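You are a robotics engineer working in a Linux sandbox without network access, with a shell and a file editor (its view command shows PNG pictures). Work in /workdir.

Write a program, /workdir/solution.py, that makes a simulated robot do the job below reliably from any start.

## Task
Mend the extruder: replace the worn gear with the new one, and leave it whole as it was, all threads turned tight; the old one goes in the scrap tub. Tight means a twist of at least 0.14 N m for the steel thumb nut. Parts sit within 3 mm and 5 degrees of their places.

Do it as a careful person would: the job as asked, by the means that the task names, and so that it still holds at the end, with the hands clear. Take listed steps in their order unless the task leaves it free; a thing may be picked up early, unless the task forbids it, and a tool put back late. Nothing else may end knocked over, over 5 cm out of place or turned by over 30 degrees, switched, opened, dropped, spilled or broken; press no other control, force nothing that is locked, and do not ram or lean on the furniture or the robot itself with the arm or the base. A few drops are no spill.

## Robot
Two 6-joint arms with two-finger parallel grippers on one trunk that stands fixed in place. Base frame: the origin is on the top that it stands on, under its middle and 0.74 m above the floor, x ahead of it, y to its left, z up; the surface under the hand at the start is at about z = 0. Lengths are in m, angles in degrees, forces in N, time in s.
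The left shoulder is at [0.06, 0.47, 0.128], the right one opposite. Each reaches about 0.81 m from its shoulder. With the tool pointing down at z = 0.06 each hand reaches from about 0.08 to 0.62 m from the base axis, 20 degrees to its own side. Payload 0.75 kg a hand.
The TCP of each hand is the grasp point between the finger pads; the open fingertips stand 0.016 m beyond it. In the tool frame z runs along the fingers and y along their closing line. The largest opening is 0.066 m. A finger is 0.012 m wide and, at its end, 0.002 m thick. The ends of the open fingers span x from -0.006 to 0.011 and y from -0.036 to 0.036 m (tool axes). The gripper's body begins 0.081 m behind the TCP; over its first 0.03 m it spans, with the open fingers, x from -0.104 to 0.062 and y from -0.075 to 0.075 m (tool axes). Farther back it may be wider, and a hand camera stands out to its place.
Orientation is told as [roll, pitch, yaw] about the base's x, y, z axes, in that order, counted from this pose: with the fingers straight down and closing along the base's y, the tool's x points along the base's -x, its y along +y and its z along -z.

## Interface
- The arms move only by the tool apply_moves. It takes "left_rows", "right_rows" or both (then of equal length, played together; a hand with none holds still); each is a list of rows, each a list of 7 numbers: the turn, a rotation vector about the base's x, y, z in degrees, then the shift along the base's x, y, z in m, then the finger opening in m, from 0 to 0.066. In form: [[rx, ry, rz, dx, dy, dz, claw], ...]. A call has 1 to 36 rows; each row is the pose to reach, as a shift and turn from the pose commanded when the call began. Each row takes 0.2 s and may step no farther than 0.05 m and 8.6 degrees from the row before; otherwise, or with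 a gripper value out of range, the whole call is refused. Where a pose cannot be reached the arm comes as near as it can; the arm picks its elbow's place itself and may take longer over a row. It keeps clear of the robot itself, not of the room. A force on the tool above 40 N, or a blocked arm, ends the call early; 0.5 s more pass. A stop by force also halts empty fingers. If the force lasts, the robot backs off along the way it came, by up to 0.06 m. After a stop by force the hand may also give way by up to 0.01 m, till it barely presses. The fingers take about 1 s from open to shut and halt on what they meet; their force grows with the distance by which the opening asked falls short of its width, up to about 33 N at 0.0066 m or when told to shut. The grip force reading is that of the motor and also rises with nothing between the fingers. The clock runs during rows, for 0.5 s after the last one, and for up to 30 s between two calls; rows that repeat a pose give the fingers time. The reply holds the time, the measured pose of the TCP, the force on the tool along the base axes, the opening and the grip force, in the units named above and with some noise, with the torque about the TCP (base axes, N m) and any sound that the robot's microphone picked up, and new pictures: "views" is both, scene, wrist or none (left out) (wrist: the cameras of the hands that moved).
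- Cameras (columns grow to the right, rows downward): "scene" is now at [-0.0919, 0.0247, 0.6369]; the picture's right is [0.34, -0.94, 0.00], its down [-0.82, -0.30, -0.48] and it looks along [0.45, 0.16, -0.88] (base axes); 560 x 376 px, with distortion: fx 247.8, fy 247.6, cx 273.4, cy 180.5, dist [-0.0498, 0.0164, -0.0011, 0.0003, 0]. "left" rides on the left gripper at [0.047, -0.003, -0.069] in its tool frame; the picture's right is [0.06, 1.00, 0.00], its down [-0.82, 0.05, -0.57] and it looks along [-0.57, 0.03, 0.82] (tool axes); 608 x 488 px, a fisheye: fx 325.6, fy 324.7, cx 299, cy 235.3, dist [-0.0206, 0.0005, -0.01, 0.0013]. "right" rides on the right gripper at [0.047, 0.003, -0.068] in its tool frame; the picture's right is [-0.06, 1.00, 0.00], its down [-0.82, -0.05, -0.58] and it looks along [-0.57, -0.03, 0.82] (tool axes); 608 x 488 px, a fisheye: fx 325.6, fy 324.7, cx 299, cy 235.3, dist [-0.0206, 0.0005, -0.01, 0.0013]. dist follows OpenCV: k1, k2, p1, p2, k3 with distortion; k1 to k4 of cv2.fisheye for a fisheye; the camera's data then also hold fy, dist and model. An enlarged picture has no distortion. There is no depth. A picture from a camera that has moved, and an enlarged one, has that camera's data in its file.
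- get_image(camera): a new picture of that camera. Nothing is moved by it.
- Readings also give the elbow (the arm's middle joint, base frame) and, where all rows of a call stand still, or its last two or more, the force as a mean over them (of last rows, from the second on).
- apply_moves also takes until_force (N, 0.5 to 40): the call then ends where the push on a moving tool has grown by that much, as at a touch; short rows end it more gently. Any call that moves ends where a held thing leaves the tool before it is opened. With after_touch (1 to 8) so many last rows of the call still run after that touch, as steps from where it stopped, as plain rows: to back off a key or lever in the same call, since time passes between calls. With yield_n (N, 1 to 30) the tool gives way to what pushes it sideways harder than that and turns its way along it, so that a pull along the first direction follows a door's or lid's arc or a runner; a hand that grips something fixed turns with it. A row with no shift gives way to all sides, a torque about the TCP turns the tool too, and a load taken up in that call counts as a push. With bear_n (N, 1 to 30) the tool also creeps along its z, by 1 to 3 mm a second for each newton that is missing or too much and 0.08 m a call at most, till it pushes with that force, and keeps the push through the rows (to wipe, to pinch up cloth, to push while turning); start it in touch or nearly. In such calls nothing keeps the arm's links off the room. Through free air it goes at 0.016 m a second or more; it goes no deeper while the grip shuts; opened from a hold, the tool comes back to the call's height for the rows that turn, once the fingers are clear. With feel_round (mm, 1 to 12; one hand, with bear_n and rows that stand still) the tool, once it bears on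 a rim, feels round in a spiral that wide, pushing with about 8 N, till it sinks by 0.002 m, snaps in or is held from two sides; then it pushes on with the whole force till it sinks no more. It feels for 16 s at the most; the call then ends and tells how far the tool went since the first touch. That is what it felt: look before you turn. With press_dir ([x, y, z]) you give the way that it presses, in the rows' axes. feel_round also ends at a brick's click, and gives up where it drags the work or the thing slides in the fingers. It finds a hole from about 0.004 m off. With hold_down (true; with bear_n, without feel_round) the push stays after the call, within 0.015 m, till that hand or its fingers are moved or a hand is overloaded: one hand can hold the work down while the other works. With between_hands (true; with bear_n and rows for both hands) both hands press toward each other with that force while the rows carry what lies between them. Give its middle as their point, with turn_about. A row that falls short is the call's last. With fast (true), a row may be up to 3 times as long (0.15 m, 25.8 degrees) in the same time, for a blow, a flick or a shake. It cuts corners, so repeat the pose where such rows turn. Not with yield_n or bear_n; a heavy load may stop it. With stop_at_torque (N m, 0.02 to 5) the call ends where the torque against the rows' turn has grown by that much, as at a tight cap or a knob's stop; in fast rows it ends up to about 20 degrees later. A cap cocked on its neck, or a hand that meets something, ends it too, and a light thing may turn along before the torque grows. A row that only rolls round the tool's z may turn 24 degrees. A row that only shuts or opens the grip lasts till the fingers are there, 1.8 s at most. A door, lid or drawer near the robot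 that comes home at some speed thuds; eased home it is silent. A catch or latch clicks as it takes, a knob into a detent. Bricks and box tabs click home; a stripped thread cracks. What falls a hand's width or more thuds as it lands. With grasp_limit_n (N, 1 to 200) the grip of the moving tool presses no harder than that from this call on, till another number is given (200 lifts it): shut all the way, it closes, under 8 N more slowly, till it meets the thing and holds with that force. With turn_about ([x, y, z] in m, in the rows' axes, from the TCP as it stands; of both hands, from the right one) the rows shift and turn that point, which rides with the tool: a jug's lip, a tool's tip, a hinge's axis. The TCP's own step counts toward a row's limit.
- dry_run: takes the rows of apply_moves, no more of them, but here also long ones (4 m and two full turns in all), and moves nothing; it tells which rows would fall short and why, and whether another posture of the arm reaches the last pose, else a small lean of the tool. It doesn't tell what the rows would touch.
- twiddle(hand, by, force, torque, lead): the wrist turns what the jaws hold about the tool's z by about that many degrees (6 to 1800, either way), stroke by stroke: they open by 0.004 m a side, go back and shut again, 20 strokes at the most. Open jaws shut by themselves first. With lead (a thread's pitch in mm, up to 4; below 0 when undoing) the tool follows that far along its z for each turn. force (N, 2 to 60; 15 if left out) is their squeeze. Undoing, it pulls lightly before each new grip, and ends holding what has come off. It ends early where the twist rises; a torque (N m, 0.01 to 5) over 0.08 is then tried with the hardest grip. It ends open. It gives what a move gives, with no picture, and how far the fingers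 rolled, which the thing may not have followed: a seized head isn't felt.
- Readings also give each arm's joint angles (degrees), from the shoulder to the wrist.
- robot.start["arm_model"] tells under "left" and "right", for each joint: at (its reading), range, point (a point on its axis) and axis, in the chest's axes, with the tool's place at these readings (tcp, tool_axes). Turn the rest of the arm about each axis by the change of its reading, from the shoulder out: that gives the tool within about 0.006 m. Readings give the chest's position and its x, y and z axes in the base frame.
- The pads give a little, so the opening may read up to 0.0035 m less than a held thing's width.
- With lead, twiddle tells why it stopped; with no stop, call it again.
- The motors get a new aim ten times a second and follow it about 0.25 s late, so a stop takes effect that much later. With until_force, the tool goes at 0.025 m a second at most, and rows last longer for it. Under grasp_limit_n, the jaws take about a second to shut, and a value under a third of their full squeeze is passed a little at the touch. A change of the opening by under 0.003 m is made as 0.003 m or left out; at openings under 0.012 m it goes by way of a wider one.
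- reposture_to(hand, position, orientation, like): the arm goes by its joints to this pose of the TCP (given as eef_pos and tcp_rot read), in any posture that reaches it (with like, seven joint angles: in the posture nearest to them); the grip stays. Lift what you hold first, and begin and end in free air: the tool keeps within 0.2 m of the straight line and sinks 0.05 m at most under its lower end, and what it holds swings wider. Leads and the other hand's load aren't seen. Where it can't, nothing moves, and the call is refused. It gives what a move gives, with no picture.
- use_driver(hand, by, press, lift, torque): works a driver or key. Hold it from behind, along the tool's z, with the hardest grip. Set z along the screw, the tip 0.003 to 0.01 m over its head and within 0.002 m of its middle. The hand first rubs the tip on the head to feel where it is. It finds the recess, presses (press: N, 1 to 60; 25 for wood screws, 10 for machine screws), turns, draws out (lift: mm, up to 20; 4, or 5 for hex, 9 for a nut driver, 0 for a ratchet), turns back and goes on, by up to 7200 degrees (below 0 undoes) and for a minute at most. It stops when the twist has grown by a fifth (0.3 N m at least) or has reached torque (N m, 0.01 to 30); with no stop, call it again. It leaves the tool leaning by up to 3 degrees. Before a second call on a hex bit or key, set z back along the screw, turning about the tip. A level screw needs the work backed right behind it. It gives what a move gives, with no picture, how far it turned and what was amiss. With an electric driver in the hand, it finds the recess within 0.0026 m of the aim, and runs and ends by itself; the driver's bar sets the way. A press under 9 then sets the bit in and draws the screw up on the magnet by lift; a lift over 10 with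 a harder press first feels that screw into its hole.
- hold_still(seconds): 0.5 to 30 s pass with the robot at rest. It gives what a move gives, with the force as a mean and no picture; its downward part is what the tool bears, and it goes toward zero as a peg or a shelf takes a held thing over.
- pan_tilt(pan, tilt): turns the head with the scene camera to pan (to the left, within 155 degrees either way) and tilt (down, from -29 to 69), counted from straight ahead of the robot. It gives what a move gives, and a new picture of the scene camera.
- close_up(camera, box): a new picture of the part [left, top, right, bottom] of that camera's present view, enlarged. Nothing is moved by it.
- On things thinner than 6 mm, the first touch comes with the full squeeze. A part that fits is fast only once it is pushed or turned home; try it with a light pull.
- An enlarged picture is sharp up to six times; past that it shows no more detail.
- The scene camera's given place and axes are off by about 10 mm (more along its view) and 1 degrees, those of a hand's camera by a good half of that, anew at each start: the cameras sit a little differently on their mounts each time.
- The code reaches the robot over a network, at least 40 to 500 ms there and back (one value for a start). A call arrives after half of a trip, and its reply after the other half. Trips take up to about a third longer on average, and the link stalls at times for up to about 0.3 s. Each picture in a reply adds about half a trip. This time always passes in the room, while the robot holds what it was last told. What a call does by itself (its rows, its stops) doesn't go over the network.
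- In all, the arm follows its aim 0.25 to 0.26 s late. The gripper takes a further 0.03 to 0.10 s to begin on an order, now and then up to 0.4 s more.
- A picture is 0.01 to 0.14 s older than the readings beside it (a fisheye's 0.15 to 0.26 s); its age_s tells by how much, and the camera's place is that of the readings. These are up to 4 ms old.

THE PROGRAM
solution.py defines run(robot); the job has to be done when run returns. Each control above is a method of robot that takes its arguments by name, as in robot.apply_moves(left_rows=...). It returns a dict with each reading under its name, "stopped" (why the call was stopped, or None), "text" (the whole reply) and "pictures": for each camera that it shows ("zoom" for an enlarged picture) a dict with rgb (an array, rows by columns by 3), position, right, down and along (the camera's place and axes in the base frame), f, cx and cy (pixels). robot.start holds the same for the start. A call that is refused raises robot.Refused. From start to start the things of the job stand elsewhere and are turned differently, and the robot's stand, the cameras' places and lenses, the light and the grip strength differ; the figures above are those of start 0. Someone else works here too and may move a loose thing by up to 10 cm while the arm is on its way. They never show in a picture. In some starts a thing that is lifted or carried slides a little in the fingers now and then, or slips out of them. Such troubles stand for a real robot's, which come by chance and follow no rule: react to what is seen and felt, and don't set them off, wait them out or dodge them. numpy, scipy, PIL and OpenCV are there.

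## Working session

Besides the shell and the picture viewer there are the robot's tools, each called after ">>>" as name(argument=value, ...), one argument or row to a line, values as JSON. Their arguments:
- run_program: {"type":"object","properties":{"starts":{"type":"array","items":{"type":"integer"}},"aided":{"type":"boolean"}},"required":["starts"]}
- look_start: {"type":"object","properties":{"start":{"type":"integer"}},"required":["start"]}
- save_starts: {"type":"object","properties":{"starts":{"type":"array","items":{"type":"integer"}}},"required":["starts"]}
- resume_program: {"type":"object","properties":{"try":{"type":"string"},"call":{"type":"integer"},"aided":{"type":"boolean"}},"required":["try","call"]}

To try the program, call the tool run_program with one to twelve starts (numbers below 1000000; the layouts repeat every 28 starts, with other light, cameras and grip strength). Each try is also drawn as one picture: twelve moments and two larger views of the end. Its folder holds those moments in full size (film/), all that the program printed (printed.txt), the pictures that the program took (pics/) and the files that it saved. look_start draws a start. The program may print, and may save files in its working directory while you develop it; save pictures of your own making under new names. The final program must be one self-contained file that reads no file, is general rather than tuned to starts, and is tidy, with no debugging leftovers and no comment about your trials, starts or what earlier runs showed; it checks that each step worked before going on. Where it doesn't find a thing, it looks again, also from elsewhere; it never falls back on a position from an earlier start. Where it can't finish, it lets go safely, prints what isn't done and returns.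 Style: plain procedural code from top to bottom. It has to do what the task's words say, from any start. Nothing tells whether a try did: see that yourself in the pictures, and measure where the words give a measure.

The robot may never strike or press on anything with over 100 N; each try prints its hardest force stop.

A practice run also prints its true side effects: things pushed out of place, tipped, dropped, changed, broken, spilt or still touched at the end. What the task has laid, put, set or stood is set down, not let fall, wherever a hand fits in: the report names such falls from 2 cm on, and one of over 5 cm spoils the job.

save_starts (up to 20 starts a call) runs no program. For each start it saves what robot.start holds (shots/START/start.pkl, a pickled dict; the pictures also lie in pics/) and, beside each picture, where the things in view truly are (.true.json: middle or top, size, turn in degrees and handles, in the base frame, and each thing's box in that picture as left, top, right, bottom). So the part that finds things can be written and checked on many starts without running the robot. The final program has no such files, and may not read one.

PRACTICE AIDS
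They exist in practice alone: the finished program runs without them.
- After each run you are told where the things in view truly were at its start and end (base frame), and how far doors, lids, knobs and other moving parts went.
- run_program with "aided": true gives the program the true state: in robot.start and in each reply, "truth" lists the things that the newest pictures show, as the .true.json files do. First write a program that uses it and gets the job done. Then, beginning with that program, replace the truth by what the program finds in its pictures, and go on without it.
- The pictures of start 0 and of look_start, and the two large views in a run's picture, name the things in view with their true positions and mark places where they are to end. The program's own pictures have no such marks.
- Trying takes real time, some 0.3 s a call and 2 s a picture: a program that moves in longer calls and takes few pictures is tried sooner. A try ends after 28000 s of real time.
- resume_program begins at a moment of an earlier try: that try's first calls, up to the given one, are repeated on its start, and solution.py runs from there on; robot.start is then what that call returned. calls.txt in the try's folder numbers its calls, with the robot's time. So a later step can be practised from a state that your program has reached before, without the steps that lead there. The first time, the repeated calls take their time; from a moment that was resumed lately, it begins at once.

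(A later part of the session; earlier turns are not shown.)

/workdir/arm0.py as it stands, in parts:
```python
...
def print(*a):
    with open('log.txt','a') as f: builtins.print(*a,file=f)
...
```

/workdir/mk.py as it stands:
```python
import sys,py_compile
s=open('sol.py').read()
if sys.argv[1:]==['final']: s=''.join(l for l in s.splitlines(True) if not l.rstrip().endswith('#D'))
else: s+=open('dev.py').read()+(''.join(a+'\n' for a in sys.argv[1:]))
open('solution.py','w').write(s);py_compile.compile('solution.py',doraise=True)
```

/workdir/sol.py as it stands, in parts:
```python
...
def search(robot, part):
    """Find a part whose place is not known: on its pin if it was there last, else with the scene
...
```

View /workdir/runs/033_start98/film.png

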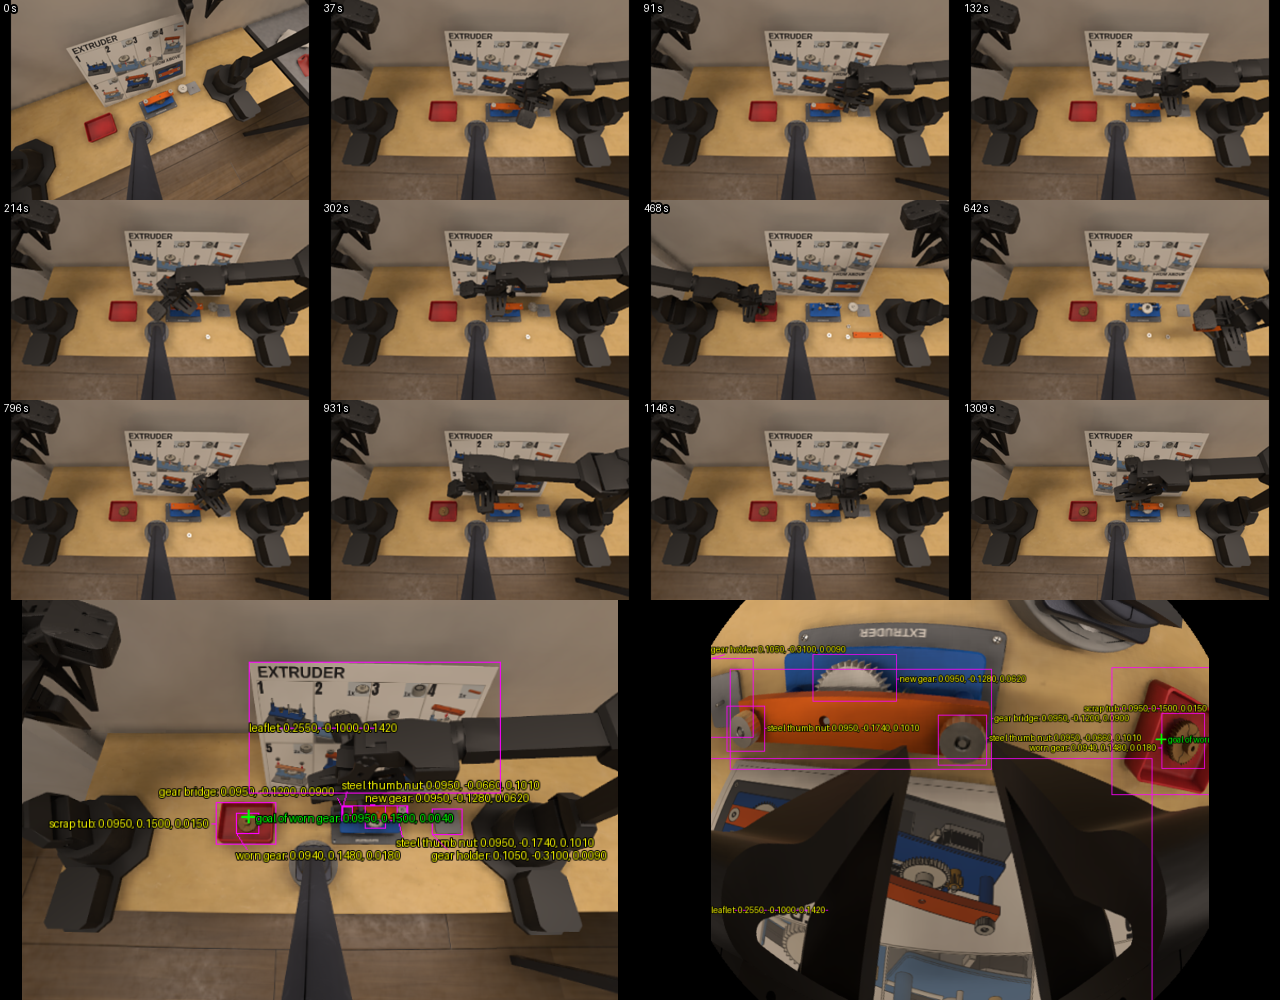

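```bash
cd /workdir && python3 mk.py
```

```text
(no output)
```

>>> run_program(
  starts=[121,137,138,139,112,113,114,115,116,117,118,119],
  aided=true,
)

```text
start 121: the program ran to its end; ended at 1441 s after 770 calls; force stops 0; side effects: none; picture: runs/034_start121/film.png
truly, at the start (base frame, m): new gear middle [-0.006, -0.296, 0.014], turned -7.0 degrees; gear bridge middle [0.095, -0.12, 0.09], turned -90.0 degrees; steel thumb nut middle [0.095, -0.066, 0.101], turned -90.0 degrees; steel thumb nut middle [0.095, -0.174, 0.101], turned -90.0 degrees; worn gear middle [0.095, -0.128, 0.062], turned -90.0 degrees; scrap tub top [0.095, 0.15, 0.004], turned -90.0 degrees; leaflet middle [0.242, -0.141, 0.142], turned -94.0 degrees; gear holder middle [0.105, -0.31, 0.009], turned -90.0 degrees
truly, at the end (base frame, m): new gear middle [0.095, -0.128, 0.062], turned -28.0 degrees; gear bridge middle [0.095, -0.119, 0.09], turned -90.0 degrees; steel thumb nut middle [0.095, -0.066, 0.101], turned -46.0 degrees; steel thumb nut middle [0.095, -0.174, 0.101], turned -6.0 degrees; worn gear middle [0.086, 0.148, 0.018], turned -86.0 degrees; scrap tub top [0.095, 0.15, 0.004], turned -90.0 degrees; leaflet middle [0.242, -0.141, 0.142], turned -94.0 degrees; gear holder middle [0.105, -0.31, 0.009], turned -90.0 degrees; scrap tub middle [0.095, 0.15, 0.015], turned -90.0 degrees
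The gear is replaced and both nuts are tight.

start 137: the program ran to its end; ended at 1347 s after 738 calls; force stops 0; side effects: none; picture: runs/034_start137/film.png
truly, at the start (base frame, m): new gear middle [0.082, -0.163, 0.014], turned 135.0 degrees; gear bridge middle [0.095, -0.07, 0.09], turned -90.0 degrees; steel thumb nut middle [0.095, -0.016, 0.101], turned -90.0 degrees; steel thumb nut middle [0.095, -0.124, 0.101], turned -90.0 degrees; worn gear middle [0.095, -0.078, 0.062], turned -90.0 degrees; scrap tub top [0.095, 0.2, 0.004], turned -90.0 degrees; leaflet middle [0.243, -0.018, 0.142], turned -92.0 degrees; gear holder middle [0.105, -0.26, 0.009], turned -90.0 degrees
truly, at the end (base frame, m): new gear middle [0.095, -0.077, 0.062], turned 139.0 degrees; gear bridge middle [0.095, -0.069, 0.09], turned -90.0 degrees; steel thumb nut middle [0.095, -0.016, 0.101], turned -131.0 degrees; steel thumb nut middle [0.095, -0.124, 0.101], turned 160.0 degrees; worn gear middle [0.094, 0.198, 0.018], turned -91.0 degrees; scrap tub top [0.095, 0.2, 0.004], turned -90.0 degrees; gear holder middle [0.105, -0.26, 0.009], turned -90.0 degrees; scrap tub middle [0.095, 0.2, 0.015], turned -90.0 degrees; leaflet middle [0.243, -0.018, 0.142], turned -92.0 degrees
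The gear is replaced and both nuts are tight.

start 138: the program ran to its end; ended at 1249 s after 747 calls; force stops 0; side effects: none; picture: runs/034_start138/film.png
truly, at the start (base frame, m): new gear middle [0.004, -0.242, 0.014], turned 92.0 degrees; gear bridge middle [0.095, -0.02, 0.09], turned -90.0 degrees; steel thumb nut middle [0.095, 0.034, 0.101], turned -90.0 degrees; steel thumb nut middle [0.095, -0.074, 0.101], turned -90.0 degrees; worn gear middle [0.095, -0.028, 0.062], turned -90.0 degrees; scrap tub top [0.095, 0.25, 0.004], turned -90.0 degrees
truly, at the end (base frame, m): new gear middle [0.095, -0.028, 0.062], turned 82.0 degrees; gear bridge middle [0.095, -0.02, 0.09], turned -90.0 degrees; steel thumb nut middle [0.095, 0.034, 0.101], turned 96.0 degrees; steel thumb nut middle [0.095, -0.074, 0.101], turned 56.0 degrees; worn gear middle [0.092, 0.251, 0.018], turned -92.0 degrees; scrap tub top [0.095, 0.25, 0.004], turned -90.0 degrees; scrap tub middle [0.095, 0.25, 0.015], turned -90.0 degrees; leaflet middle [0.239, 0.068, 0.142], turned -91.0 degrees; gear holder middle [0.105, -0.21, 0.009], turned -90.0 degrees
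The gear is replaced and both nuts are tight.

start 139: the program ran to its end; ended at 1327 s after 866 calls; force stops 0; side effects: none; picture: runs/034_start139/film.png
truly, at the start (base frame, m): new gear middle [0.14, -0.248, 0.014], turned 70.0 degrees; gear bridge middle [0.095, -0.12, 0.09], turned -90.0 degrees; steel thumb nut middle [0.095, -0.066, 0.101], turned -90.0 degrees; steel thumb nut middle [0.095, -0.174, 0.101], turned -90.0 degrees; worn gear middle [0.095, -0.128, 0.062], turned -90.0 degrees; scrap tub top [0.095, 0.15, 0.004], turned -90.0 degrees; leaflet middle [0.271, -0.139, 0.142], turned -90.0 degrees; gear holder middle [0.105, -0.31, 0.009], turned -90.0 degrees
truly, at the end (base frame, m): new gear middle [0.095, -0.128, 0.062], turned 70.0 degrees; gear bridge middle [0.096, -0.119, 0.09], turned -90.0 degrees; steel thumb nut middle [0.095, -0.066, 0.101], turned -106.0 degrees; steel thumb nut middle [0.095, -0.174, 0.101], turned 19.0 degrees; worn gear middle [0.087, 0.149, 0.018], turned 30.0 degrees; scrap tub top [0.095, 0.15, 0.004], turned -90.0 degrees; leaflet middle [0.271, -0.139, 0.142], turned -90.0 degrees; gear holder middle [0.105, -0.31, 0.009], turned -90.0 degrees; scrap tub middle [0.095, 0.15, 0.015], turned -90.0 degrees
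The gear is replaced and both nuts are tight.

start 112: the program ran to its end; ended at 1427 s after 742 calls; force stops 0; side effects: none; picture: runs/034_start112/film.png
truly, at the start (base frame, m): new gear middle [0.009, 0.126, 0.014], turned -104.0 degrees; gear bridge middle [0.095, -0.02, 0.09], turned -90.0 degrees; steel thumb nut middle [0.095, 0.034, 0.101], turned -90.0 degrees; steel thumb nut middle [0.095, -0.074, 0.101], turned -90.0 degrees; worn gear middle [0.095, -0.028, 0.062], turned -90.0 degrees; scrap tub top [0.095, 0.25, 0.004], turned -90.0 degrees; leaflet middle [0.265, -0.016, 0.142], turned -89.0 degrees; scrap tub middle [0.095, 0.25, 0.015], turned -90.0 degrees
truly, at the end (base frame, m): new gear middle [0.095, -0.028, 0.062], turned -121.0 degrees; gear bridge middle [0.095, -0.019, 0.09], turned -90.0 degrees; steel thumb nut middle [0.095, 0.034, 0.101], turned 158.0 degrees; steel thumb nut middle [0.095, -0.074, 0.101], turned 27.0 degrees; worn gear middle [0.091, 0.246, 0.018], turned -90.0 degrees; scrap tub top [0.095, 0.25, 0.004], turned -90.0 degrees; scrap tub middle [0.095, 0.25, 0.015], turned -90.0 degrees; gear holder middle [0.105, -0.21, 0.009], turned -90.0 degrees; leaflet middle [0.265, -0.016, 0.142], turned -89.0 degrees
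The gear is replaced and both nuts are tight.

start 113: the program ran to its end; ended at 1325 s after 738 calls; force stops 0; side effects: none; picture: runs/034_start113/film.png
truly, at the start (base frame, m): new gear middle [0.017, -0.305, 0.014], turned 126.0 degrees; gear bridge middle [0.095, -0.12, 0.09], turned -90.0 degrees; steel thumb nut middle [0.095, -0.066, 0.101], turned -90.0 degrees; steel thumb nut middle [0.095, -0.174, 0.101], turned -90.0 degrees; worn gear middle [0.095, -0.128, 0.062], turned -90.0 degrees; scrap tub top [0.095, 0.15, 0.004], turned -90.0 degrees; leaflet middle [0.253, -0.076, 0.142], turned -86.0 degrees; gear holder middle [0.105, -0.31, 0.009], turned -90.0 degrees
truly, at the end (base frame, m): new gear middle [0.095, -0.128, 0.062], turned 119.0 degrees; gear bearing middle [0.095, -0.128, 0.08], turned -101.0 degrees; gear bridge middle [0.095, -0.12, 0.09], turned -90.0 degrees; steel thumb nut middle [0.095, -0.066, 0.101], turned 97.0 degrees; steel thumb nut middle [0.095, -0.174, 0.101], turned 61.0 degrees; worn gear middle [0.088, 0.144, 0.018], turned -86.0 degrees; scrap tub top [0.095, 0.15, 0.004], turned -90.0 degrees; gear holder middle [0.105, -0.31, 0.009], turned -90.0 degrees; leaflet middle [0.253, -0.076, 0.142], turned -86.0 degrees; scrap tub middle [0.095, 0.15, 0.015], turned -90.0 degrees
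The gear is replaced and both nuts are tight.

start 114: the program ran to its end; ended at 1413 s after 751 calls; force stops 0; side effects: none; picture: runs/034_start114/film.png
truly, at the start (base frame, m): new gear middle [0.014, -0.259, 0.014], turned 176.0 degrees; gear bridge middle [0.095, -0.02, 0.09], turned -90.0 degrees; steel thumb nut middle [0.095, 0.034, 0.101], turned -90.0 degrees; steel thumb nut middle [0.095, -0.074, 0.101], turned -90.0 degrees; worn gear middle [0.095, -0.028, 0.062], turned -90.0 degrees; scrap tub top [0.095, 0.25, 0.004], turned -90.0 degrees
truly, at the end (base frame, m): new gear middle [0.095, -0.028, 0.062], turned 171.0 degrees; gear bridge middle [0.095, -0.019, 0.09], turned -90.0 degrees; steel thumb nut middle [0.095, 0.034, 0.101], turned 107.0 degrees; steel thumb nut middle [0.095, -0.074, 0.101], turned 38.0 degrees; worn gear middle [0.092, 0.247, 0.018], turned -90.0 degrees; scrap tub top [0.095, 0.25, 0.004], turned -90.0 degrees; scrap tub middle [0.095, 0.25, 0.015], turned -90.0 degrees; gear holder middle [0.105, -0.21, 0.009], turned -90.0 degrees; leaflet middle [0.269, 0.014, 0.142], turned -89.0 degrees
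The gear is replaced and both nuts are tight.

start 115: the program ran to its end; ended at 949 s after 670 calls; force stops 0; side effects: none; picture: runs/034_start115/film.png
truly, at the start (base frame, m): new gear middle [0.061, 0.115, 0.014], turned 78.0 degrees; gear bridge middle [0.095, -0.02, 0.09], turned -90.0 degrees; steel thumb nut middle [0.095, 0.034, 0.101], turned -90.0 degrees; steel thumb nut middle [0.095, -0.074, 0.101], turned -90.0 degrees; worn gear middle [0.095, -0.028, 0.062], turned -90.0 degrees; scrap tub top [0.095, 0.25, 0.004], turned -90.0 degrees; leaflet middle [0.258, 0.021, 0.142], turned -90.0 degrees; scrap tub middle [0.095, 0.25, 0.015], turned -90.0 degrees
truly, at the end (base frame, m): new gear middle [0.095, -0.028, 0.062], turned 88.0 degrees; gear bearing middle [0.095, -0.028, 0.08], turned -98.0 degrees; gear bridge middle [0.201, -0.27, 0.005], turned -92.0 degrees; steel thumb nut middle [0.125, 0.144, 0.006], turned 37.0 degrees; steel thumb nut middle [-0.042, -0.225, 0.006], turned -12.0 degrees; worn gear middle [0.094, 0.248, 0.018], turned -90.0 degrees; scrap tub top [0.095, 0.25, 0.004], turned -90.0 degrees; scrap tub middle [0.095, 0.25, 0.015], turned -90.0 degrees; gear holder middle [0.105, -0.21, 0.009], turned -90.0 degrees; leaflet middle [0.258, 0.021, 0.142], turned -90.0 degrees
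Gave up: no hand gets there.
Not done: mount the bridge.
Not done: screw on the right nut.
Not done: screw on the left nut.
Not done: tighten the right nut.
Not done: tighten the left nut.

start 116: the program ran to its end; ended at 1312 s after 745 calls; force stops 0; side effects: none; picture: runs/034_start116/film.png
truly, at the start (base frame, m): new gear middle [0.076, -0.327, 0.014], turned 41.0 degrees; gear bridge middle [0.095, -0.02, 0.09], turned -90.0 degrees; steel thumb nut middle [0.095, 0.034, 0.101], turned -90.0 degrees; steel thumb nut middle [0.095, -0.074, 0.101], turned -90.0 degrees; worn gear middle [0.095, -0.028, 0.062], turned -90.0 degrees; scrap tub top [0.095, 0.25, 0.004], turned -90.0 degrees
truly, at the end (base frame, m): new gear middle [0.095, -0.028, 0.062], turned 49.0 degrees; gear bearing middle [0.095, -0.028, 0.08], turned -100.0 degrees; gear bridge middle [0.095, -0.02, 0.09], turned -90.0 degrees; steel thumb nut middle [0.095, 0.034, 0.101], turned 154.0 degrees; steel thumb nut middle [0.095, -0.074, 0.101], turned -99.0 degrees; worn gear middle [0.1, 0.251, 0.018], turned -91.0 degrees; scrap tub top [0.095, 0.25, 0.004], turned -90.0 degrees; scrap tub middle [0.095, 0.25, 0.015], turned -90.0 degrees; gear holder middle [0.105, -0.21, 0.009], turned -90.0 degrees; leaflet middle [0.265, -0.05, 0.142], turned -92.0 degrees
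The gear is replaced and both nuts are tight.

start 117: the program ran to its end; ended at 1400 s after 751 calls; force stops 0; side effects: none; picture: runs/034_start117/film.png
truly, at the start (base frame, m): new gear middle [0.12, -0.272, 0.014], turned 93.0 degrees; gear bridge middle [0.095, -0.12, 0.09], turned -90.0 degrees; steel thumb nut middle [0.095, -0.066, 0.101], turned -90.0 degrees; steel thumb nut middle [0.095, -0.174, 0.101], turned -90.0 degrees; worn gear middle [0.095, -0.128, 0.062], turned -90.0 degrees; scrap tub top [0.095, 0.15, 0.004], turned -90.0 degrees; leaflet middle [0.264, -0.146, 0.142], turned -92.0 degrees; gear holder middle [0.105, -0.31, 0.009], turned -90.0 degrees
truly, at the end (base frame, m): new gear middle [0.095, -0.128, 0.062], turned 109.0 degrees; gear bridge middle [0.095, -0.12, 0.09], turned -90.0 degrees; steel thumb nut middle [0.095, -0.066, 0.101], turned 137.0 degrees; steel thumb nut middle [0.095, -0.174, 0.101], turned -99.0 degrees; worn gear middle [0.096, 0.15, 0.018], turned -90.0 degrees; scrap tub top [0.095, 0.15, 0.004], turned -90.0 degrees; leaflet middle [0.264, -0.146, 0.142], turned -92.0 degrees; gear holder middle [0.105, -0.312, 0.009], turned -91.0 degrees; scrap tub middle [0.095, 0.15, 0.015], turned -90.0 degrees
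The gear is replaced and both nuts are tight.

start 118: the program ran to its end; ended at 1293 s after 826 calls; force stops 0; side effects: none; picture: runs/034_start118/film.png
truly, at the start (base frame, m): new gear middle [0.012, -0.198, 0.014], turned 32.0 degrees; gear bridge middle [0.095, -0.07, 0.09], turned -90.0 degrees; steel thumb nut middle [0.095, -0.016, 0.101], turned -90.0 degrees; steel thumb nut middle [0.095, -0.124, 0.101], turned -90.0 degrees; worn gear middle [0.095, -0.078, 0.062], turned -90.0 degrees; scrap tub top [0.123, 0.075, 0.004], turned -95.0 degrees; leaflet middle [0.264, -0.07, 0.142], turned -90.0 degrees; gear holder middle [0.105, -0.26, 0.009], turned -90.0 degrees
truly, at the end (base frame, m): new gear middle [0.095, -0.078, 0.062], turned 22.0 degrees; gear bearing middle [0.095, -0.078, 0.08], turned -130.0 degrees; gear bridge middle [0.096, -0.069, 0.09], turned -90.0 degrees; steel thumb nut middle [0.095, -0.016, 0.101], turned 63.0 degrees; steel thumb nut middle [0.095, -0.124, 0.101], turned 179.0 degrees; worn gear middle [0.12, 0.075, 0.018], turned -63.0 degrees; scrap tub top [0.123, 0.075, 0.004], turned -95.0 degrees; gear holder middle [0.105, -0.26, 0.009], turned -90.0 degrees; leaflet middle [0.264, -0.07, 0.142], turned -90.0 degrees; scrap tub middle [0.123, 0.075, 0.015], turned -95.0 degrees
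The gear is replaced and both nuts are tight.

start 119: the program ran to its end; ended at 1247 s after 740 calls; force stops 0; side effects: none; picture: runs/034_start119/film.png
truly, at the start (base frame, m): new gear middle [0.027, -0.296, 0.014], turned 119.0 degrees; gear bridge middle [0.095, -0.02, 0.09], turned -90.0 degrees; steel thumb nut middle [0.095, 0.034, 0.101], turned -90.0 degrees; steel thumb nut middle [0.095, -0.074, 0.101], turned -90.0 degrees; worn gear middle [0.095, -0.028, 0.062], turned -90.0 degrees; scrap tub top [0.095, 0.25, 0.004], turned -90.0 degrees; leaflet middle [0.255, -0.026, 0.142], turned -94.0 degrees; gear holder middle [0.105, -0.21, 0.009], turned -90.0 degrees
truly, at the end (base frame, m): new gear middle [0.095, -0.028, 0.062], turned 109.0 degrees; gear bridge middle [0.095, -0.02, 0.09], turned -90.0 degrees; steel thumb nut middle [0.095, 0.034, 0.101], turned 150.0 degrees; steel thumb nut middle [0.095, -0.074, 0.101], turned -35.0 degrees; worn gear middle [0.094, 0.249, 0.018], turned -91.0 degrees; scrap tub top [0.095, 0.25, 0.004], turned -90.0 degrees; scrap tub middle [0.095, 0.25, 0.015], turned -90.0 degrees; gear holder middle [0.105, -0.21, 0.009], turned -90.0 degrees; leaflet middle [0.255, -0.026, 0.142], turned -94.0 degrees
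The gear is replaced and both nuts are tight.
```

```bash
cd /workdir && python3 sm.py 034 | cut -c1-230
```

```text
== 034_start112 742 1427 END real 1445 grip ['32.8'] past ['23>30 n6', '24>30 n6']
  thread 0 0 0 0 0 seat 7.7 -0.5 1.0 0.1 -0.5 0.1 put 0.0 0.8 0.7 1.2 3.7 maxF 19.3
== 034_start113 738 1324 END real 1299 grip ['21.3'] past ['25>29 n6', '21>27 n7']
  thread 0 0 0 0 0 seat 0.4 0.9 0.4 -1.1 -0.7 put 0.7 -0.0 0.7 0.5 3.0 maxF 18.0
== 034_start114 751 1412 END real 1406 grip ['32.4'] past ['28>34 n6', '28>34 n6']
  thread 0 0 0 0 0 seat 8.7 1.2 0.6 0.6 -0.4 -0.1 put 1.3 0.9 0.9 1.8 -0.7 maxF 18.3
   343 622 TROUBLE mount bearing the bearing is not where it was T(20 -267 4 y-92.0 t0)
== 034_start115 670 949 END real 984 grip ['33.4'] past []
  thread 0 0 0 seat 0.9 0.6 4.3 4.3 4.3 4.3 put 0.7 -0.0 1.5 2.3 0.1 7.4 maxF 22.9
   161 281   TEXT ['stopped in row 7 (right hand): the held thing left the tool']
   161 283 TROUBLE take_off left nut stopped in row 7 (right hand): the held thing left the tool T(95 34 105 y-144.0 t0) (-42 -225 6 y-12.0 t0)
   443 712 TROUBLE mount bridge the bridge is not where it was T(-7 -186 5 y-91.0 t0)
   497 795 TROUBLE mount bridge the bridge does not go down T(95 -19 90 y-90.0 t0)
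   532 849   TEXT ['stopped in row 7 (right hand): the held thing left the tool']
   532 851 TROUBLE mount bridge stopped in row 7 (right hand): the held thing left the tool T(201 -270 5 y-92.0 t180)
   11 notes
== 034_start116 745 1311 END real 1375 grip ['30.7'] past ['24>30 n6', '25>31 n6']
  thread 0 0 0 0 0 seat 1.0 0.6 0.4 -0.3 0.3 put 1.5 -3.2 -0.5 -0.3 2.6 maxF 16.9
== 034_start117 751 1400 END real 1409 grip ['22.0'] past ['14>22 n10', '22>26 n6']
  thread 0 0 0 0 0 seat -0.4 -0.8 0.9 -1.1 -0.6 put 0.7 -0.3 0.6 0.8 1.9 maxF 23.3
== 034_start118 826 1293 END real 1362 grip ['29.5'] past ['24>29 n6', '22>27 n6']
  thread 0 0 0 0 0 seat 1.5 -0.1 0.4 -0.9 -0.2 put 1.1 6.2 0.3 2.7 5.3 2.3 maxF 17.3
   336 454 TROUBLE scrap worn gear no hand gets there T(95 -78 122 y-92.0 t1)
== 034_start119 740 1247 END real 1282 grip ['32.8'] past ['32>39 n6', '27>35 n6']
  thread 0 0 0 0 0 seat 0.9 0.8 1.1 0.2 -0.0 put 0.8 0.5 2.5 0.9 3.9 maxF 19.8
== 034_start121 770 1441 END real 1374 grip ['33.1'] past ['35>41 n6', '30>37 n6']
  thread 0 0 0 0 0 seat 0.7 0.2 0.9 -0.4 -1.0 put 0.3 0.7 0.1 0.3 0.5 maxF 18.9
   81 159   TEXT ['stopped in row 8 (right hand): the held thing left the tool']
   81 162 TROUBLE take_off right nut stopped in row 8 (right hand): the held thing left the tool T(95 -66 101 y-90.0 t0) (95 -174 105 y170.0 t0)
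== 034_start137 738 1347 END real 1349 grip ['32.7'] past ['27>34 n6', '26>35 n6']
  thread 0 0 0 0 0 seat 8.8 0.3 0.4 0.2 -0.4 -0.7 put 0.8 -0.1 0.3 1.0 -0.0 maxF 23.7
== 034_start138 747 1249 END real 1241 grip ['32.0'] past ['30>36 n6', '30>38 n7']
  thread 0 0 0 0 0 seat 0.3 0.9 1.0 0.5 0.0 put -0.1 -0.2 -1.3 0.9 2.9 maxF 19.3
== 034_start139 866 1327 END real 1336 grip ['33.3'] past ['31>37 n6', '30>37 n6']
  thread 0 0 0 0 0 seat 0.9 1.4 0.3 -0.4 -0.7 put 0.5 0.3 1.1 1.1 -0.6 -2.4 maxF 19.9
   79 138   TEXT ['stopped in row 7 (right hand): the held thing left the tool']
   79 141 TROUBLE take_off right nut stopped in row 7 (right hand): the held thing left the tool T(95 -66 101 y-90.0 t0) (95 -174 105 y-169.0 t0)
   379 495 TROUBLE scrap worn gear no hand gets there T(94 -129 120 y-92.0 t0)
```

View /workdir/runs/034_start115/film.png

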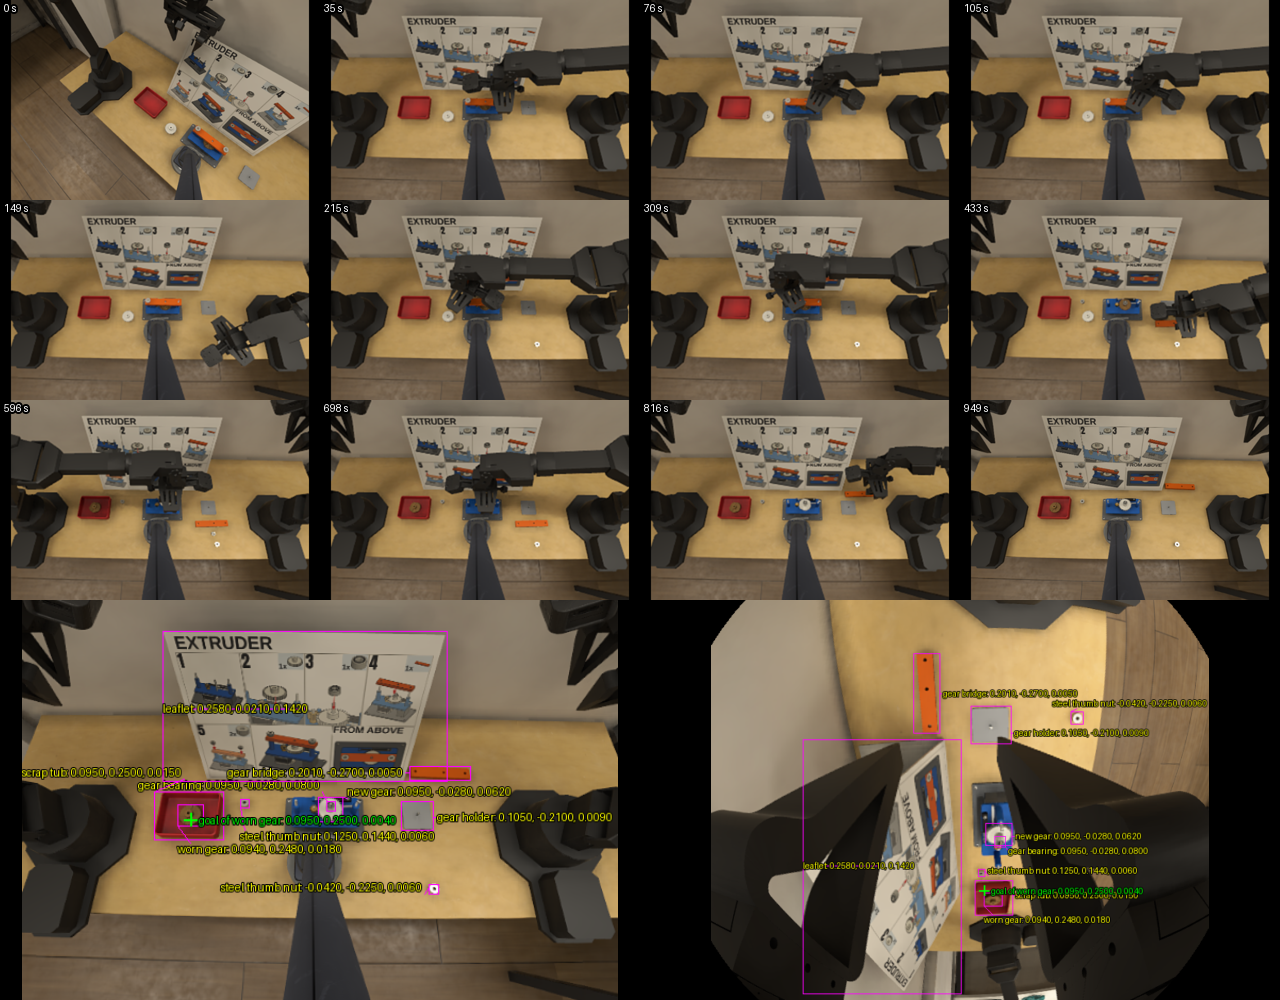

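```bash
cd /workdir && grep -v "  fit " runs/034_start115/log.txt | awk '$1>=140 && $1<=235' | cut -c1-210 | head -120
```

```text
141 250   stroke [ 0.1 -1.1 -2.4] [ 0.2 -0.2] 16.8 False T(95 34 105 y-154.0 t0) (-42 -225 6 y-12.0 t0)
149 266 bearings right 377 0.84 change [ 0.06 -0.03 -0.   -0.05 -0.03  0.23]
149 266 look left nut (98.3 30.8 100.1 y-0.6 t0.2) T(95 34 105 y-154.0 t0) (-42 -225 6 y-12.0 t0)
150 266 choose right (98.3 33.4 119.6 y90.0 t0.0) roll 4 cost -14.9 8
153 269 bearings right 332 0.82 change [-0.02  0.06 -0.2   0.26 -0.23 -0.19]
153 269 look left nut (98.3 30.9 100.0 y-0.6 t0.2) T(95 34 105 y-154.0 t0) (-42 -225 6 y-12.0 t0)
154 273   approach [ 0.83 -0.1  -0.37 -0.83  0.86  2.05]
155 273 bearings right 432 0.87 change [ 0.22 -0.02  0.22 -0.69 -0.27  0.14]
155 273 look left nut (98.3 30.5 99.6 y-0.6 t0.2) T(95 34 105 y-154.0 t0) (-42 -225 6 y-12.0 t0)
156 276   approach [ 0.6  -0.08 -0.19 -0.84  0.8   1.64]
157 277   lower [ 99.4  32.4 126. ] [0.2 0.8 2.6] [0.4, 2.7, 4.7]
158 278   lower [ 99.4  31.9 120.4] [0.2 1.3 3.2] [0.1, 2.8, 4.8]
159 280   lower [ 99.4  31.9 119.9] [0.2 1.3 2.2] [0.6, 2.5, 4.5]
160 281 gripped left nut 16.8 [-0.6  0.2  0.2  0.  -1.   0.1] 32.5
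161 281   TEXT ['stopped in row 7 (right hand): the held thing left the tool; the commanded pose is now the measured one']
161 283 TROUBLE take_off left nut stopped in row 7 (right hand): the held thing left the tool; the commanded pose is now the measured one T(95 34 105 y-144.0 t0) (-42 -225 6 y-12.0 t0)
172 294 bearings right 418 0.87 change [-0.22  0.04 -0.06  0.36  0.22  0.11]
172 294 look left nut (98.4 30.9 99.7 y-0.8 t0.5) T(95 34 105 y-144.0 t0) (-42 -225 6 y-12.0 t0)
188 294 range [-150, 150]
189 299   approach [ 0.81 -0.11 -0.24 -0.8   0.65  2.04]
190 302   approach [ 0.51 -0.11 -0.05 -0.7  -0.45 -0.66]
191 304   lower [ 99.   31.1 126.4] [-0.3  0.8  4.4] [-0.2, 4.2, 4.6]
192 305   lower [ 99.1  31.3 122.5] [-0.4  0.6  3.3] [0.9, 3.9, 4.7]
193 306   lower [ 99.   31.4 121.2] [-0.3  0.5  2.8] [1.2, 3.3, 5.4]
194 307   lower [ 99.2  31.4 119.5] [-0.5  0.5  3. ] [0.4, 3.0, 4.3]
196 312   stroke [ 0.7 -0.3 -0.3] [ 0.3 -0. ] 16.5 False T(95 34 106 y97.0 t3) (-42 -225 6 y-12.0 t0)
204 327 bearings right 380 0.84 change [-0.06 -0.02 -0.   -0.17  0.28 -0.15]
204 327 look left nut (98.5 31.3 100.0 y-0.6 t0.1) T(95 34 106 y98.0 t0) (-42 -225 6 y-12.0 t0)
208 334 choose left (98.5 28.8 119.5 y-90.0 t0.0) roll -5 cost -12.9 8
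211 341 mount left 139 0.6 [-0.06  0.07  0.36 -2.5   1.07  3.59]
211 341 bearings left 374 0.92 change [ 0.92  0.7  -1.37  5.27  0.33 -1.39]
214 344 bearings left 347 0.91 change [-0.02  0.05  0.03  0.21  0.33  0.14]
214 344 look left nut (98.6 31.5 100.3 y-0.6 t0.1) T(95 34 106 y98.0 t0) (-42 -225 6 y-12.0 t0)
215 348   approach [-0.45  0.12 -0.46 -0.31  0.1  -0.07]
216 348 bearings left 348 0.91 change [-0.03  0.03  0.09  0.03  0.44 -0.12]
216 348 look left nut (98.6 31.6 100.2 y-0.6 t0.2) T(95 34 106 y98.0 t0) (-42 -225 6 y-12.0 t0)
217 351   approach [-0.63 -0.01 -0.24 -0.81 -0.01 -0.04]
218 352   lower [ 99.1  29.6 126.8] [-1.7 -0.8  2.4] [1.0, -3.2, 3.9]
219 353   lower [ 98.9  29.2 121.4] [-1.5 -0.4  2.8] [0.3, -1.6, 5.2]
220 354   lower [ 98.9  29.3 120.1] [-1.5 -0.5  2.6] [0.3, -1.6, 4.4]
221 356 gripped left nut 16.5 [ 0.6  0.   0.  -0.4 -0.2 -0.1] 33.1
223 358 choose left (127.5 139.0 19.5 y-150.0 t0.5) roll -71 cost -3.0 8
227 368   lower [128.6 140.4  33.4] [ 1.3 -0.2  0.6] [0.5, -1.7, 4.3]
228 370   lower [128.6 139.4  27.8] [1.3 0.8 0.2] [0.1, -2.3, 5.2]
229 371   lower [128.6 139.8  22.1] [ 1.3  0.4 -0.1] [0.8, -2.4, 4.3]
230 372   lower [128.5 140.4  15.6] [ 1.4 -0.2  0.4] [0.5, -2.0, 4.5]
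231 373   lower [128.6 139.3   9.7] [1.3 0.9 0.3] [1.0, -1.5, 4.1]
232 374   lower [128.6 140.    4.1] [ 1.3  0.2 -0.1] [0.4, -2.3, 4.6]
233 375   lower [128.8 140.    1.3] [1.1 0.1 0.2] [0.3, -1.7, 4.0]
234 376   lower [128.7 140.   -0. ] [1.2 0.1 0. ] [-0.2, -1.4, 9.5]
235 377   lower [128.7 140.   -0. ] [ 1.2  0.1 -1.5] [-0.9, -0.2, 14.4]
235 377 put left nut -0.0 T(125 144 6 y37.0 t1) (-42 -225 6 y-12.0 t0)
```

```bash
cd /workdir && grep -v "  fit " runs/034_start115/log.txt | awk '$1>=436' | cut -c1-210 | head -130
```

```text
438 704   approach [ 0.19  0.01 -0.19 -0.74  0.82 -0.73]
439 704 bearings right 252 0.73 change [ 0.03 -0.04 -0.12 -0.24 -0.14  0.31]
443 712 look bridge None T(-7 -186 5 y-91.0 t0)
443 712 TROUBLE mount bridge the bridge is not where it was T(-7 -186 5 y-91.0 t0)
452 723 tub (98.2 244.3 30.0 y-0.8 t0.0) T(95 250 4 y-90.0 tNone) (95 250 15 y-90.0 t0)
452 723 leaflet (265.2 15.2 0.0 y-0.6 t0.0) 214 T(258 21 142 y-90.0 t0)
453 723 search bridge (-5.9 -188.6 0.0 y-1.8 t0.6) (-5.9 -188.6 0.0 y-1.8 t0.6) T(-7 -186 5 y-91.0 t0)
454 723 choose right (-5.9 -186.1 19.0 y88.2 t0.0) roll -15 cost -14.7 8
457 734   approach [ 0.24  0.15  0.03 -1.3   0.36  0.06]
458 734 bearings right 252 0.74 change [-0.04  0.02  0.09 -0.16 -0.45  0.11]
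462 741 look bridge (-4.9 -191.6 1.0 y-2.8 t0.6) T(-7 -186 5 y-91.0 t0)
463 744   approach [ 0.14  0.19 -0.13 -1.3   0.18 -1.87]
464 744 look bridge (-3.7 -191.8 0.8 y-3.0 t0.7) T(-7 -186 5 y-91.0 t0)
465 748   approach [ 0.23  0.18 -0.2  -0.57  0.09 -1.74]
466 749   lower [  -3.  -189.    28.9] [0.5 0.2 0.4] [-0.8, 2.3, 4.8]
467 750   lower [  -2.7 -189.4   24.3] [ 0.2  0.6 -0. ] [-0.5, 1.6, 5.2]
468 751   lower [  -2.9 -188.9   21.4] [ 0.4  0.1 -0.4] [-0.9, 2.5, 4.2]
469 752   lower [  -2.5 -189.8   18.8] [-0.   1.   0.7] [-0.2, -0.1, 4.4]
470 753 gripped bridge 23.0 [-0.1  0.   0.2  0.8 -0.2 -1.2] 32.4
474 765   approach [ 0.63  0.14 -0.31 -1.17  0.34  0.28]
475 765 in hand bridge [-0.5   0.92 -0.14  0.73 -0.04 -1.67] (99.8 -23.4 120.1 y-0.4 t1.4) T(97 -20 124 y-90.0 t1)
476 769   approach [ 0.52 -0.07 -0.19 -0.6   0.67 -0.05]
477 772   approach [ 0.51 -0.07  0.21 -0.58  0.07 -0.15]
478 775   approach [ 0.62 -0.17 -0.09  0.04 -0.2  -0.15]
479 776   lower [ 97.9 -23.3 107. ] [0.1 1.  3.9] [0.4, 4.4, 5.3]
480 777   lower [ 97.9 -23.2 106.6] [0.1 0.9 2.8] [-0.3, 3.2, 5.3]
481 778   lower [ 98.  -23.2 105.8] [-0.   0.9  2.1] [-0.1, 2.2, 4.4]
482 779   lower [ 97.8 -23.  104.3] [0.2 0.7 2.1] [0.8, 2.1, 4.5]
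483 780   lower [ 97.9 -23.2 102.6] [0.1 0.9 2.3] [-1.0, 3.6, 5.1]
483 780 thread bridge 0 True T(95 -19 103 y-90.0 t2)
484 781   lower [ 97.9 -23.1  97.8] [0.1 0.7 3.1] [1.2, -0.7, 4.0]
485 782   lower [ 98.2 -23.2  94. ] [-0.2  0.8  2.9] [1.5, 1.1, 4.4]
486 783   lower [ 98.2 -23.2  90.7] [-0.2  0.9  2.2] [0.3, 2.1, 6.1]
487 784   lower [ 98.2 -23.3  89.4] [-0.2  1.  -0.2] [-0.1, 4.3, 11.5]
488 786   lower [ 98.3 -23.2  89.3] [-0.3  1.  -2.9] [0.0, 4.1, 15.6]
488 786 seat bridge 4.3 T(95 -19 90 y-90.0 t0)
490 788   lower [ 98.3 -23.2  89.3] [-0.3  1.  -0.6] [0.5, 1.0, 12.0]
491 789   lower [ 98.3 -23.2  89.3] [-0.3  1.  -3.2] [0.1, 3.1, 16.2]
491 789 seat bridge 4.3 T(95 -19 90 y-90.0 t0)
493 791   lower [ 98.3 -23.3  89.3] [-0.3  1.1 -0.9] [-0.9, 0.2, 12.6]
494 792   lower [ 98.3 -23.3  89.3] [-0.3  1.1 -3.6] [-0.2, 2.6, 17.4]
494 792 seat bridge 4.3 T(95 -19 90 y-90.0 t0)
496 794   lower [ 98.3 -23.3  89.3] [-0.3  1.1 -1.3] [0.3, -1.7, 10.6]
497 795   lower [ 98.4 -23.3  89.3] [-0.4  1.1 -3.9] [-0.1, -4.4, 15.7]
497 795 seat bridge 4.3 T(95 -19 90 y-90.0 t0)
497 795 TROUBLE mount bridge the bridge does not go down T(95 -19 90 y-90.0 t0)
502 800 choose right (169.9 -267.8 19.5 y90.3 t0.5) roll 29 cost -26.3 8
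504 806   lower [ 169.8 -270.8   33.2] [0.3 0.8 0.8] [0.5, 2.6, 4.5]
505 807   lower [ 170.  -270.3   28.4] [ 0.1  0.3 -0.4] [1.4, 1.4, 4.2]
506 808   lower [ 169.8 -271.    22. ] [ 0.3  1.  -0. ] [0.4, 1.8, 5.2]
507 810   lower [ 170.3 -270.2   16.2] [-0.2  0.2 -0.2] [0.5, 1.5, 5.6]
508 811   lower [ 169.9 -270.4   10.3] [ 0.2  0.4 -0.3] [-0.3, 1.1, 5.6]
509 812   lower [ 170.3 -269.9    7.4] [-0.1 -0.  -3.4] [-1.5, -0.9, 22.9]
509 812 put bridge 7.4 T(166 -266 5 y-88.0 t0)
513 816 look bridge (169.6 -268.4 3.7 y0.5 t0.4) T(166 -266 5 y-88.0 t0)
514 816 choose right (169.5 -265.9 22.7 y90.5 t0.0) roll 29 cost -14.4 8
518 827   approach [ 0.58  0.23 -0.36 -0.73  0.91 -1.45]
519 827 bearings right 244 0.71 change [ 0.09  0.02 -0.13  0.35  0.36 -0.26]
523 835 look bridge (169.8 -267.9 3.6 y0.4 t0.6) T(166 -266 5 y-88.0 t0)
524 838   approach [ 0.   -0.1  -0.16 -1.12  0.25 -3.45]
525 838 look bridge (170.5 -268.9 3.7 y0.1 t0.7) T(166 -266 5 y-88.0 t0)
526 841   approach [ 0.4  -0.09 -0.21 -1.26  0.37 -2.71]
527 844   approach [ 0.19  0.01 -0.02 -0.56  0.07  0.09]
528 846   lower [ 170.8 -266.2   30. ] [-0.5 -0.3 -0.5] [1.0, 1.3, 4.9]
529 847   lower [ 170.7 -266.7   25.2] [-0.4  0.2 -0.7] [0.1, 0.8, 4.9]
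530 848   lower [ 170.6 -267.1   23.3] [-0.3  0.6 -0.4] [0.8, 3.1, 5.4]
531 849 gripped bridge 23.0 [-0.1 -0.   0.  -0.  -0.2  0.4] 32.6
532 849   TEXT ['stopped in row 7 (right hand): the held thing left the tool; the commanded pose is now the measured one']
532 851 TROUBLE mount bridge stopped in row 7 (right hand): the held thing left the tool; the commanded pose is now the measured one T(201 -270 5 y-92.0 t180)
541 863 tub (98.2 244.2 30.0 y-0.8 t0.0) T(95 250 4 y-90.0 tNone) (95 250 15 y-90.0 t0)
541 863 leaflet (265.2 15.2 0.0 y-0.6 t0.0) 214 T(258 21 142 y-90.0 t0)
542 863 search bridge (202.3 -275.0 -2.1 y-2.5 t0.8) (201.3 -274.1 0.0 y-2.5 t0.8) T(201 -270 5 y-92.0 t180)
543 863 choose right (201.3 -276.2 20.8 y87.5 t22.0) roll 47 cost -7.5 8
546 873   approach [ 0.49  0.04 -0.1  -0.58  0.17 -0.33]
547 873 bearings right 219 0.78 change [-0.08 -0.04  0.65 -2.9  -0.37 -1.5 ]
551 881 look bridge None T(201 -270 5 y-92.0 t180)
551 881 TROUBLE mount bridge the bridge is not where it was T(201 -270 5 y-92.0 t180)
560 893 tub (98.1 244.3 30.0 y-1.0 t0.0) T(95 250 4 y-90.0 tNone) (95 250 15 y-90.0 t0)
560 893 leaflet (265.2 15.2 0.0 y-0.6 t0.0) 214 T(258 21 142 y-90.0 t0)
561 893 search bridge (202.3 -275.0 -2.0 y-2.5 t0.8) (201.3 -274.1 0.0 y-2.5 t0.8) T(201 -270 5 y-92.0 t180)
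562 893 choose right (201.3 -276.2 20.8 y87.5 t22.0) roll 47 cost -1.5 8
565 903   approach [ 0.35 -0.09 -0.14 -0.59  1.34 -0.12]
566 903 bearings right 216 0.78 change [-0.07 -0.08 -0.1   0.08  0.06  0.12]
570 911 look bridge (209.0 -260.2 5.2 y176.4 t0.9) T(201 -270 5 y-92.0 t180)
570 911 TROUBLE mount bridge the bridge has been moved T(201 -270 5 y-92.0 t180)
601 918 TROUBLE mount bridge no hand gets there T(201 -270 5 y-92.0 t180)
632 927 TROUBLE mount bridge no hand gets there T(201 -270 5 y-92.0 t180)
663 936 TROUBLE mount bridge no hand gets there T(201 -270 5 y-92.0 t180)
663 936 ==== STAGE withdraw hands real 977
670 949 END real 984
```

```bash
cd /workdir && grep -H "TROUBLE" runs/03[0-4]_start*/log.txt | grep -v "found no way" | sed 's/runs\///; s/\/log.txt//; s/the commanded pose is now the measured one//' | cut -c1-200; echo; grep -H "in hand" runs/03[0-4]_start*/log.txt | sed 's/runs\///; s/\/log.txt//' | python3 -c "
import sys,re,numpy as np
for l in sys.stdin:
    v=np.array(re.search(r'\[(.*?)\]',l).group(1).split(),float)
    if np.linalg.norm(v[:3])>5 or np.linalg.norm(v[3:])>2.6: print(l.strip()[:170])
"; sed -n 528,536p runs/034_start115/calls.txt | cut -c1-600
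```

```text
030_start41:303 491 TROUBLE mount new gear the new gear has been moved T(207 -469 14 y22.0 t0)
030_start45:161 303 TROUBLE take_off left nut the left nut is not where it was T(84 -12 6 y59.0 t0) (47 -277 6 y86.0 t0)
030_start45:264 461 TROUBLE scrap worn gear something is in the way of the worn gear T(95 145 18 y-90.0 t1)
030_start67:60 102 TROUBLE take_off right nut stopped in row 11 (right hand): the force on the tool passed its limit at 58 N (the readings are from after the stop);  T(95 -66 101 y-90.0 t0) (95 -174 1
030_start67:364 647 TROUBLE take_off left nut the left nut does not come loose T(95 -66 103 y4.0 t0) (-26 -155 6 y65.0 t0)
030_start67:435 754 TROUBLE take_off left nut the left nut is not where it was T(79 -262 6 y16.0 t0) (-26 -155 6 y65.0 t0)
031_start61:3 7 TROUBLE look_over bench stopped in row 3 (left hand): the force on the tool passed its limit at 40 N (the readings are from after the stop);  
031_start68:346 618 TROUBLE mount bearing the bearing has been moved T(-13 -175 4 y-90.0 t0)
031_start78:456 696 TROUBLE mount bridge the bridge is not where it was T(-72 -308 5 y-91.0 t0)
032_start104:342 525 TROUBLE mount bearing the bearing is not where it was T(99 -259 4 y-89.0 t0)
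032_start85:80 132 TROUBLE take_off right nut stopped in row 7 (right hand): the held thing left the tool;  T(95 -66 101 y-90.0 t0) (95 -174 105 y79.0 t0)
032_start86:345 543 TROUBLE mount bearing the bearing has been moved T(-9 -130 4 y-61.0 t0)
032_start98:517 854 TROUBLE screw_on left nut the left nut is not where it was T(11 -87 6 y-99.0 t0) (95 -174 101 y-41.0 t0)
032_start98:634 901 TROUBLE screw_on left nut the arm fell short T(11 -87 6 y-99.0 t0) (95 -174 101 y-41.0 t0)
032_start98:729 924 TROUBLE screw_on left nut the arm fell short T(11 -87 6 y-99.0 t0) (95 -174 101 y-41.0 t0)
032_start99:352 539 TROUBLE mount bearing the bearing is not where it was T(74 -223 4 y-93.0 t0)
033_start98:517 855 TROUBLE screw_on left nut the left nut is not where it was T(11 -87 6 y-99.0 t0) (95 -174 101 y-41.0 t0)
034_start114:343 622 TROUBLE mount bearing the bearing is not where it was T(20 -267 4 y-92.0 t0)
034_start115:161 283 TROUBLE take_off left nut stopped in row 7 (right hand): the held thing left the tool;  T(95 34 105 y-144.0 t0) (-42 -225 6 y-12.0 t0)
034_start115:443 712 TROUBLE mount bridge the bridge is not where it was T(-7 -186 5 y-91.0 t0)
034_start115:497 795 TROUBLE mount bridge the bridge does not go down T(95 -19 90 y-90.0 t0)
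034_start115:532 851 TROUBLE mount bridge stopped in row 7 (right hand): the held thing left the tool;  T(201 -270 5 y-92.0 t180)
034_start115:551 881 TROUBLE mount bridge the bridge is not where it was T(201 -270 5 y-92.0 t180)
034_start115:570 911 TROUBLE mount bridge the bridge has been moved T(201 -270 5 y-92.0 t180)
034_start115:601 918 TROUBLE mount bridge no hand gets there T(201 -270 5 y-92.0 t180)
034_start115:632 927 TROUBLE mount bridge no hand gets there T(201 -270 5 y-92.0 t180)
034_start115:663 936 TROUBLE mount bridge no hand gets there T(201 -270 5 y-92.0 t180)
034_start118:336 454 TROUBLE scrap worn gear no hand gets there T(95 -78 122 y-92.0 t1)
034_start121:81 162 TROUBLE take_off right nut stopped in row 8 (right hand): the held thing left the tool;  T(95 -66 101 y-90.0 t0) (95 -174 105 y170.0 t0)
034_start139:79 141 TROUBLE take_off right nut stopped in row 7 (right hand): the held thing left the tool;  T(95 -66 101 y-90.0 t0) (95 -174 105 y-169.0 t0)
034_start139:379 495 TROUBLE scrap worn gear no hand gets there T(94 -129 120 y-92.0 t0)

030_start45:539 620 in hand new gear [ 1.19  0.3  -0.77  0.34 -0.18 -3.7 ] (98.6 -122.6 106.5 y-0.4 t0.9) T(96 -129 120 y-135.0 t0)
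031_start45:601 708 in hand bridge [ 8.48 -0.01 -0.65 -0.69  1.01  0.53] (97.0 -113.6 123.9 y-0.5 t7.8) T(95 -120 128 y-90.0 t8)
031_start62:391 657 in hand bridge [17.75  0.26 -0.91  1.25  1.62  0.97] (94.1 -82.5 125.9 y-1.3 t17.5) T(97 -71 130 y-91.0 t18)
032_start98:400 649 in hand bridge [16.31 -1.29 -0.88  1.4   1.62  0.81] (77.6 -121.8 124.2 y-1.1 t16.1) T(96 -122 128 y-91.0 t16)
034_start112:316 589 in hand new gear [-0.54 -0.43 -0.92  0.18 -0.15 -6.6 ] (99.1 -29.0 99.3 y-20.4 t0.5) T(96 -27 112 y-126.0 t0)
528 845.5 s apply_moves
529 846.6 s apply_moves
530 847.7 s apply_moves
531 848.7 s apply_moves
532 851.3 s apply_moves
533 852.2 s apply_moves
534 853.4 s apply_moves
535 853.6 s dry_run
536 857.7 s apply_moves
```

```bash
cd /workdir && ls runs/034_start115 | sed -n '/k05[2-7]/p' | tr '\n' ' '; ls runs/034_start115/pics | tail -20 | tr '\n' ' '; cat tmp/v.py; cat mont.py
```

```text
k0523_part.jpg k0523_right.pkl k0525_part.jpg k0525_right.pkl k0540_scene.pkl k0541_map.jpg k0541_scene.pkl k0542_scene.pkl k0547_bearings.jpg k0547_right.pkl k0551_right.pkl k0559_scene.pkl k0560_map.jpg k0560_scene.pkl k0561_scene.pkl k0566_bearings.jpg k0566_right.pkl k0570_part.jpg k0570_right.pkl 592_zoom.json 592_zoom.png 593_zoom.json 593_zoom.png 594_zoom.json 594_zoom.png 599_zoom.json 599_zoom.png 603_zoom.json 603_zoom.png 611_zoom.json 611_zoom.png 612_zoom.json 612_zoom.png 613_zoom.json 613_zoom.png 618_zoom.json 618_zoom.png 623_zoom.json 623_zoom.png import sys
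exec(open('/workdir/sol.py').read()+open('/workdir/dev.py').read())
DEV['stdout']=True; DEV['save']=False
import sys
from PIL import Image
def mont(files,out='tmp/a.png',cols=3,scale=1.0):
    ims=[Image.open(f).convert('RGB') if isinstance(f,str) else Image.fromarray(f) for f in files]
    ims=[i.resize((int(i.width*scale),int(i.height*scale)),Image.LANCZOS) for i in ims]
    w=max(i.width for i in ims);h=max(i.height for i in ims)
    M=Image.new('RGB',(w*min(cols,len(ims)),h*((len(ims)+cols-1)//cols)))
    for k,i in enumerate(ims): M.paste(i,(w*(k%cols),h*(k//cols)))
    M.save(out)
if __name__=='__main__':
    mont(sys.argv[3:],cols=int(sys.argv[1]),scale=float(sys.argv[2]))
```

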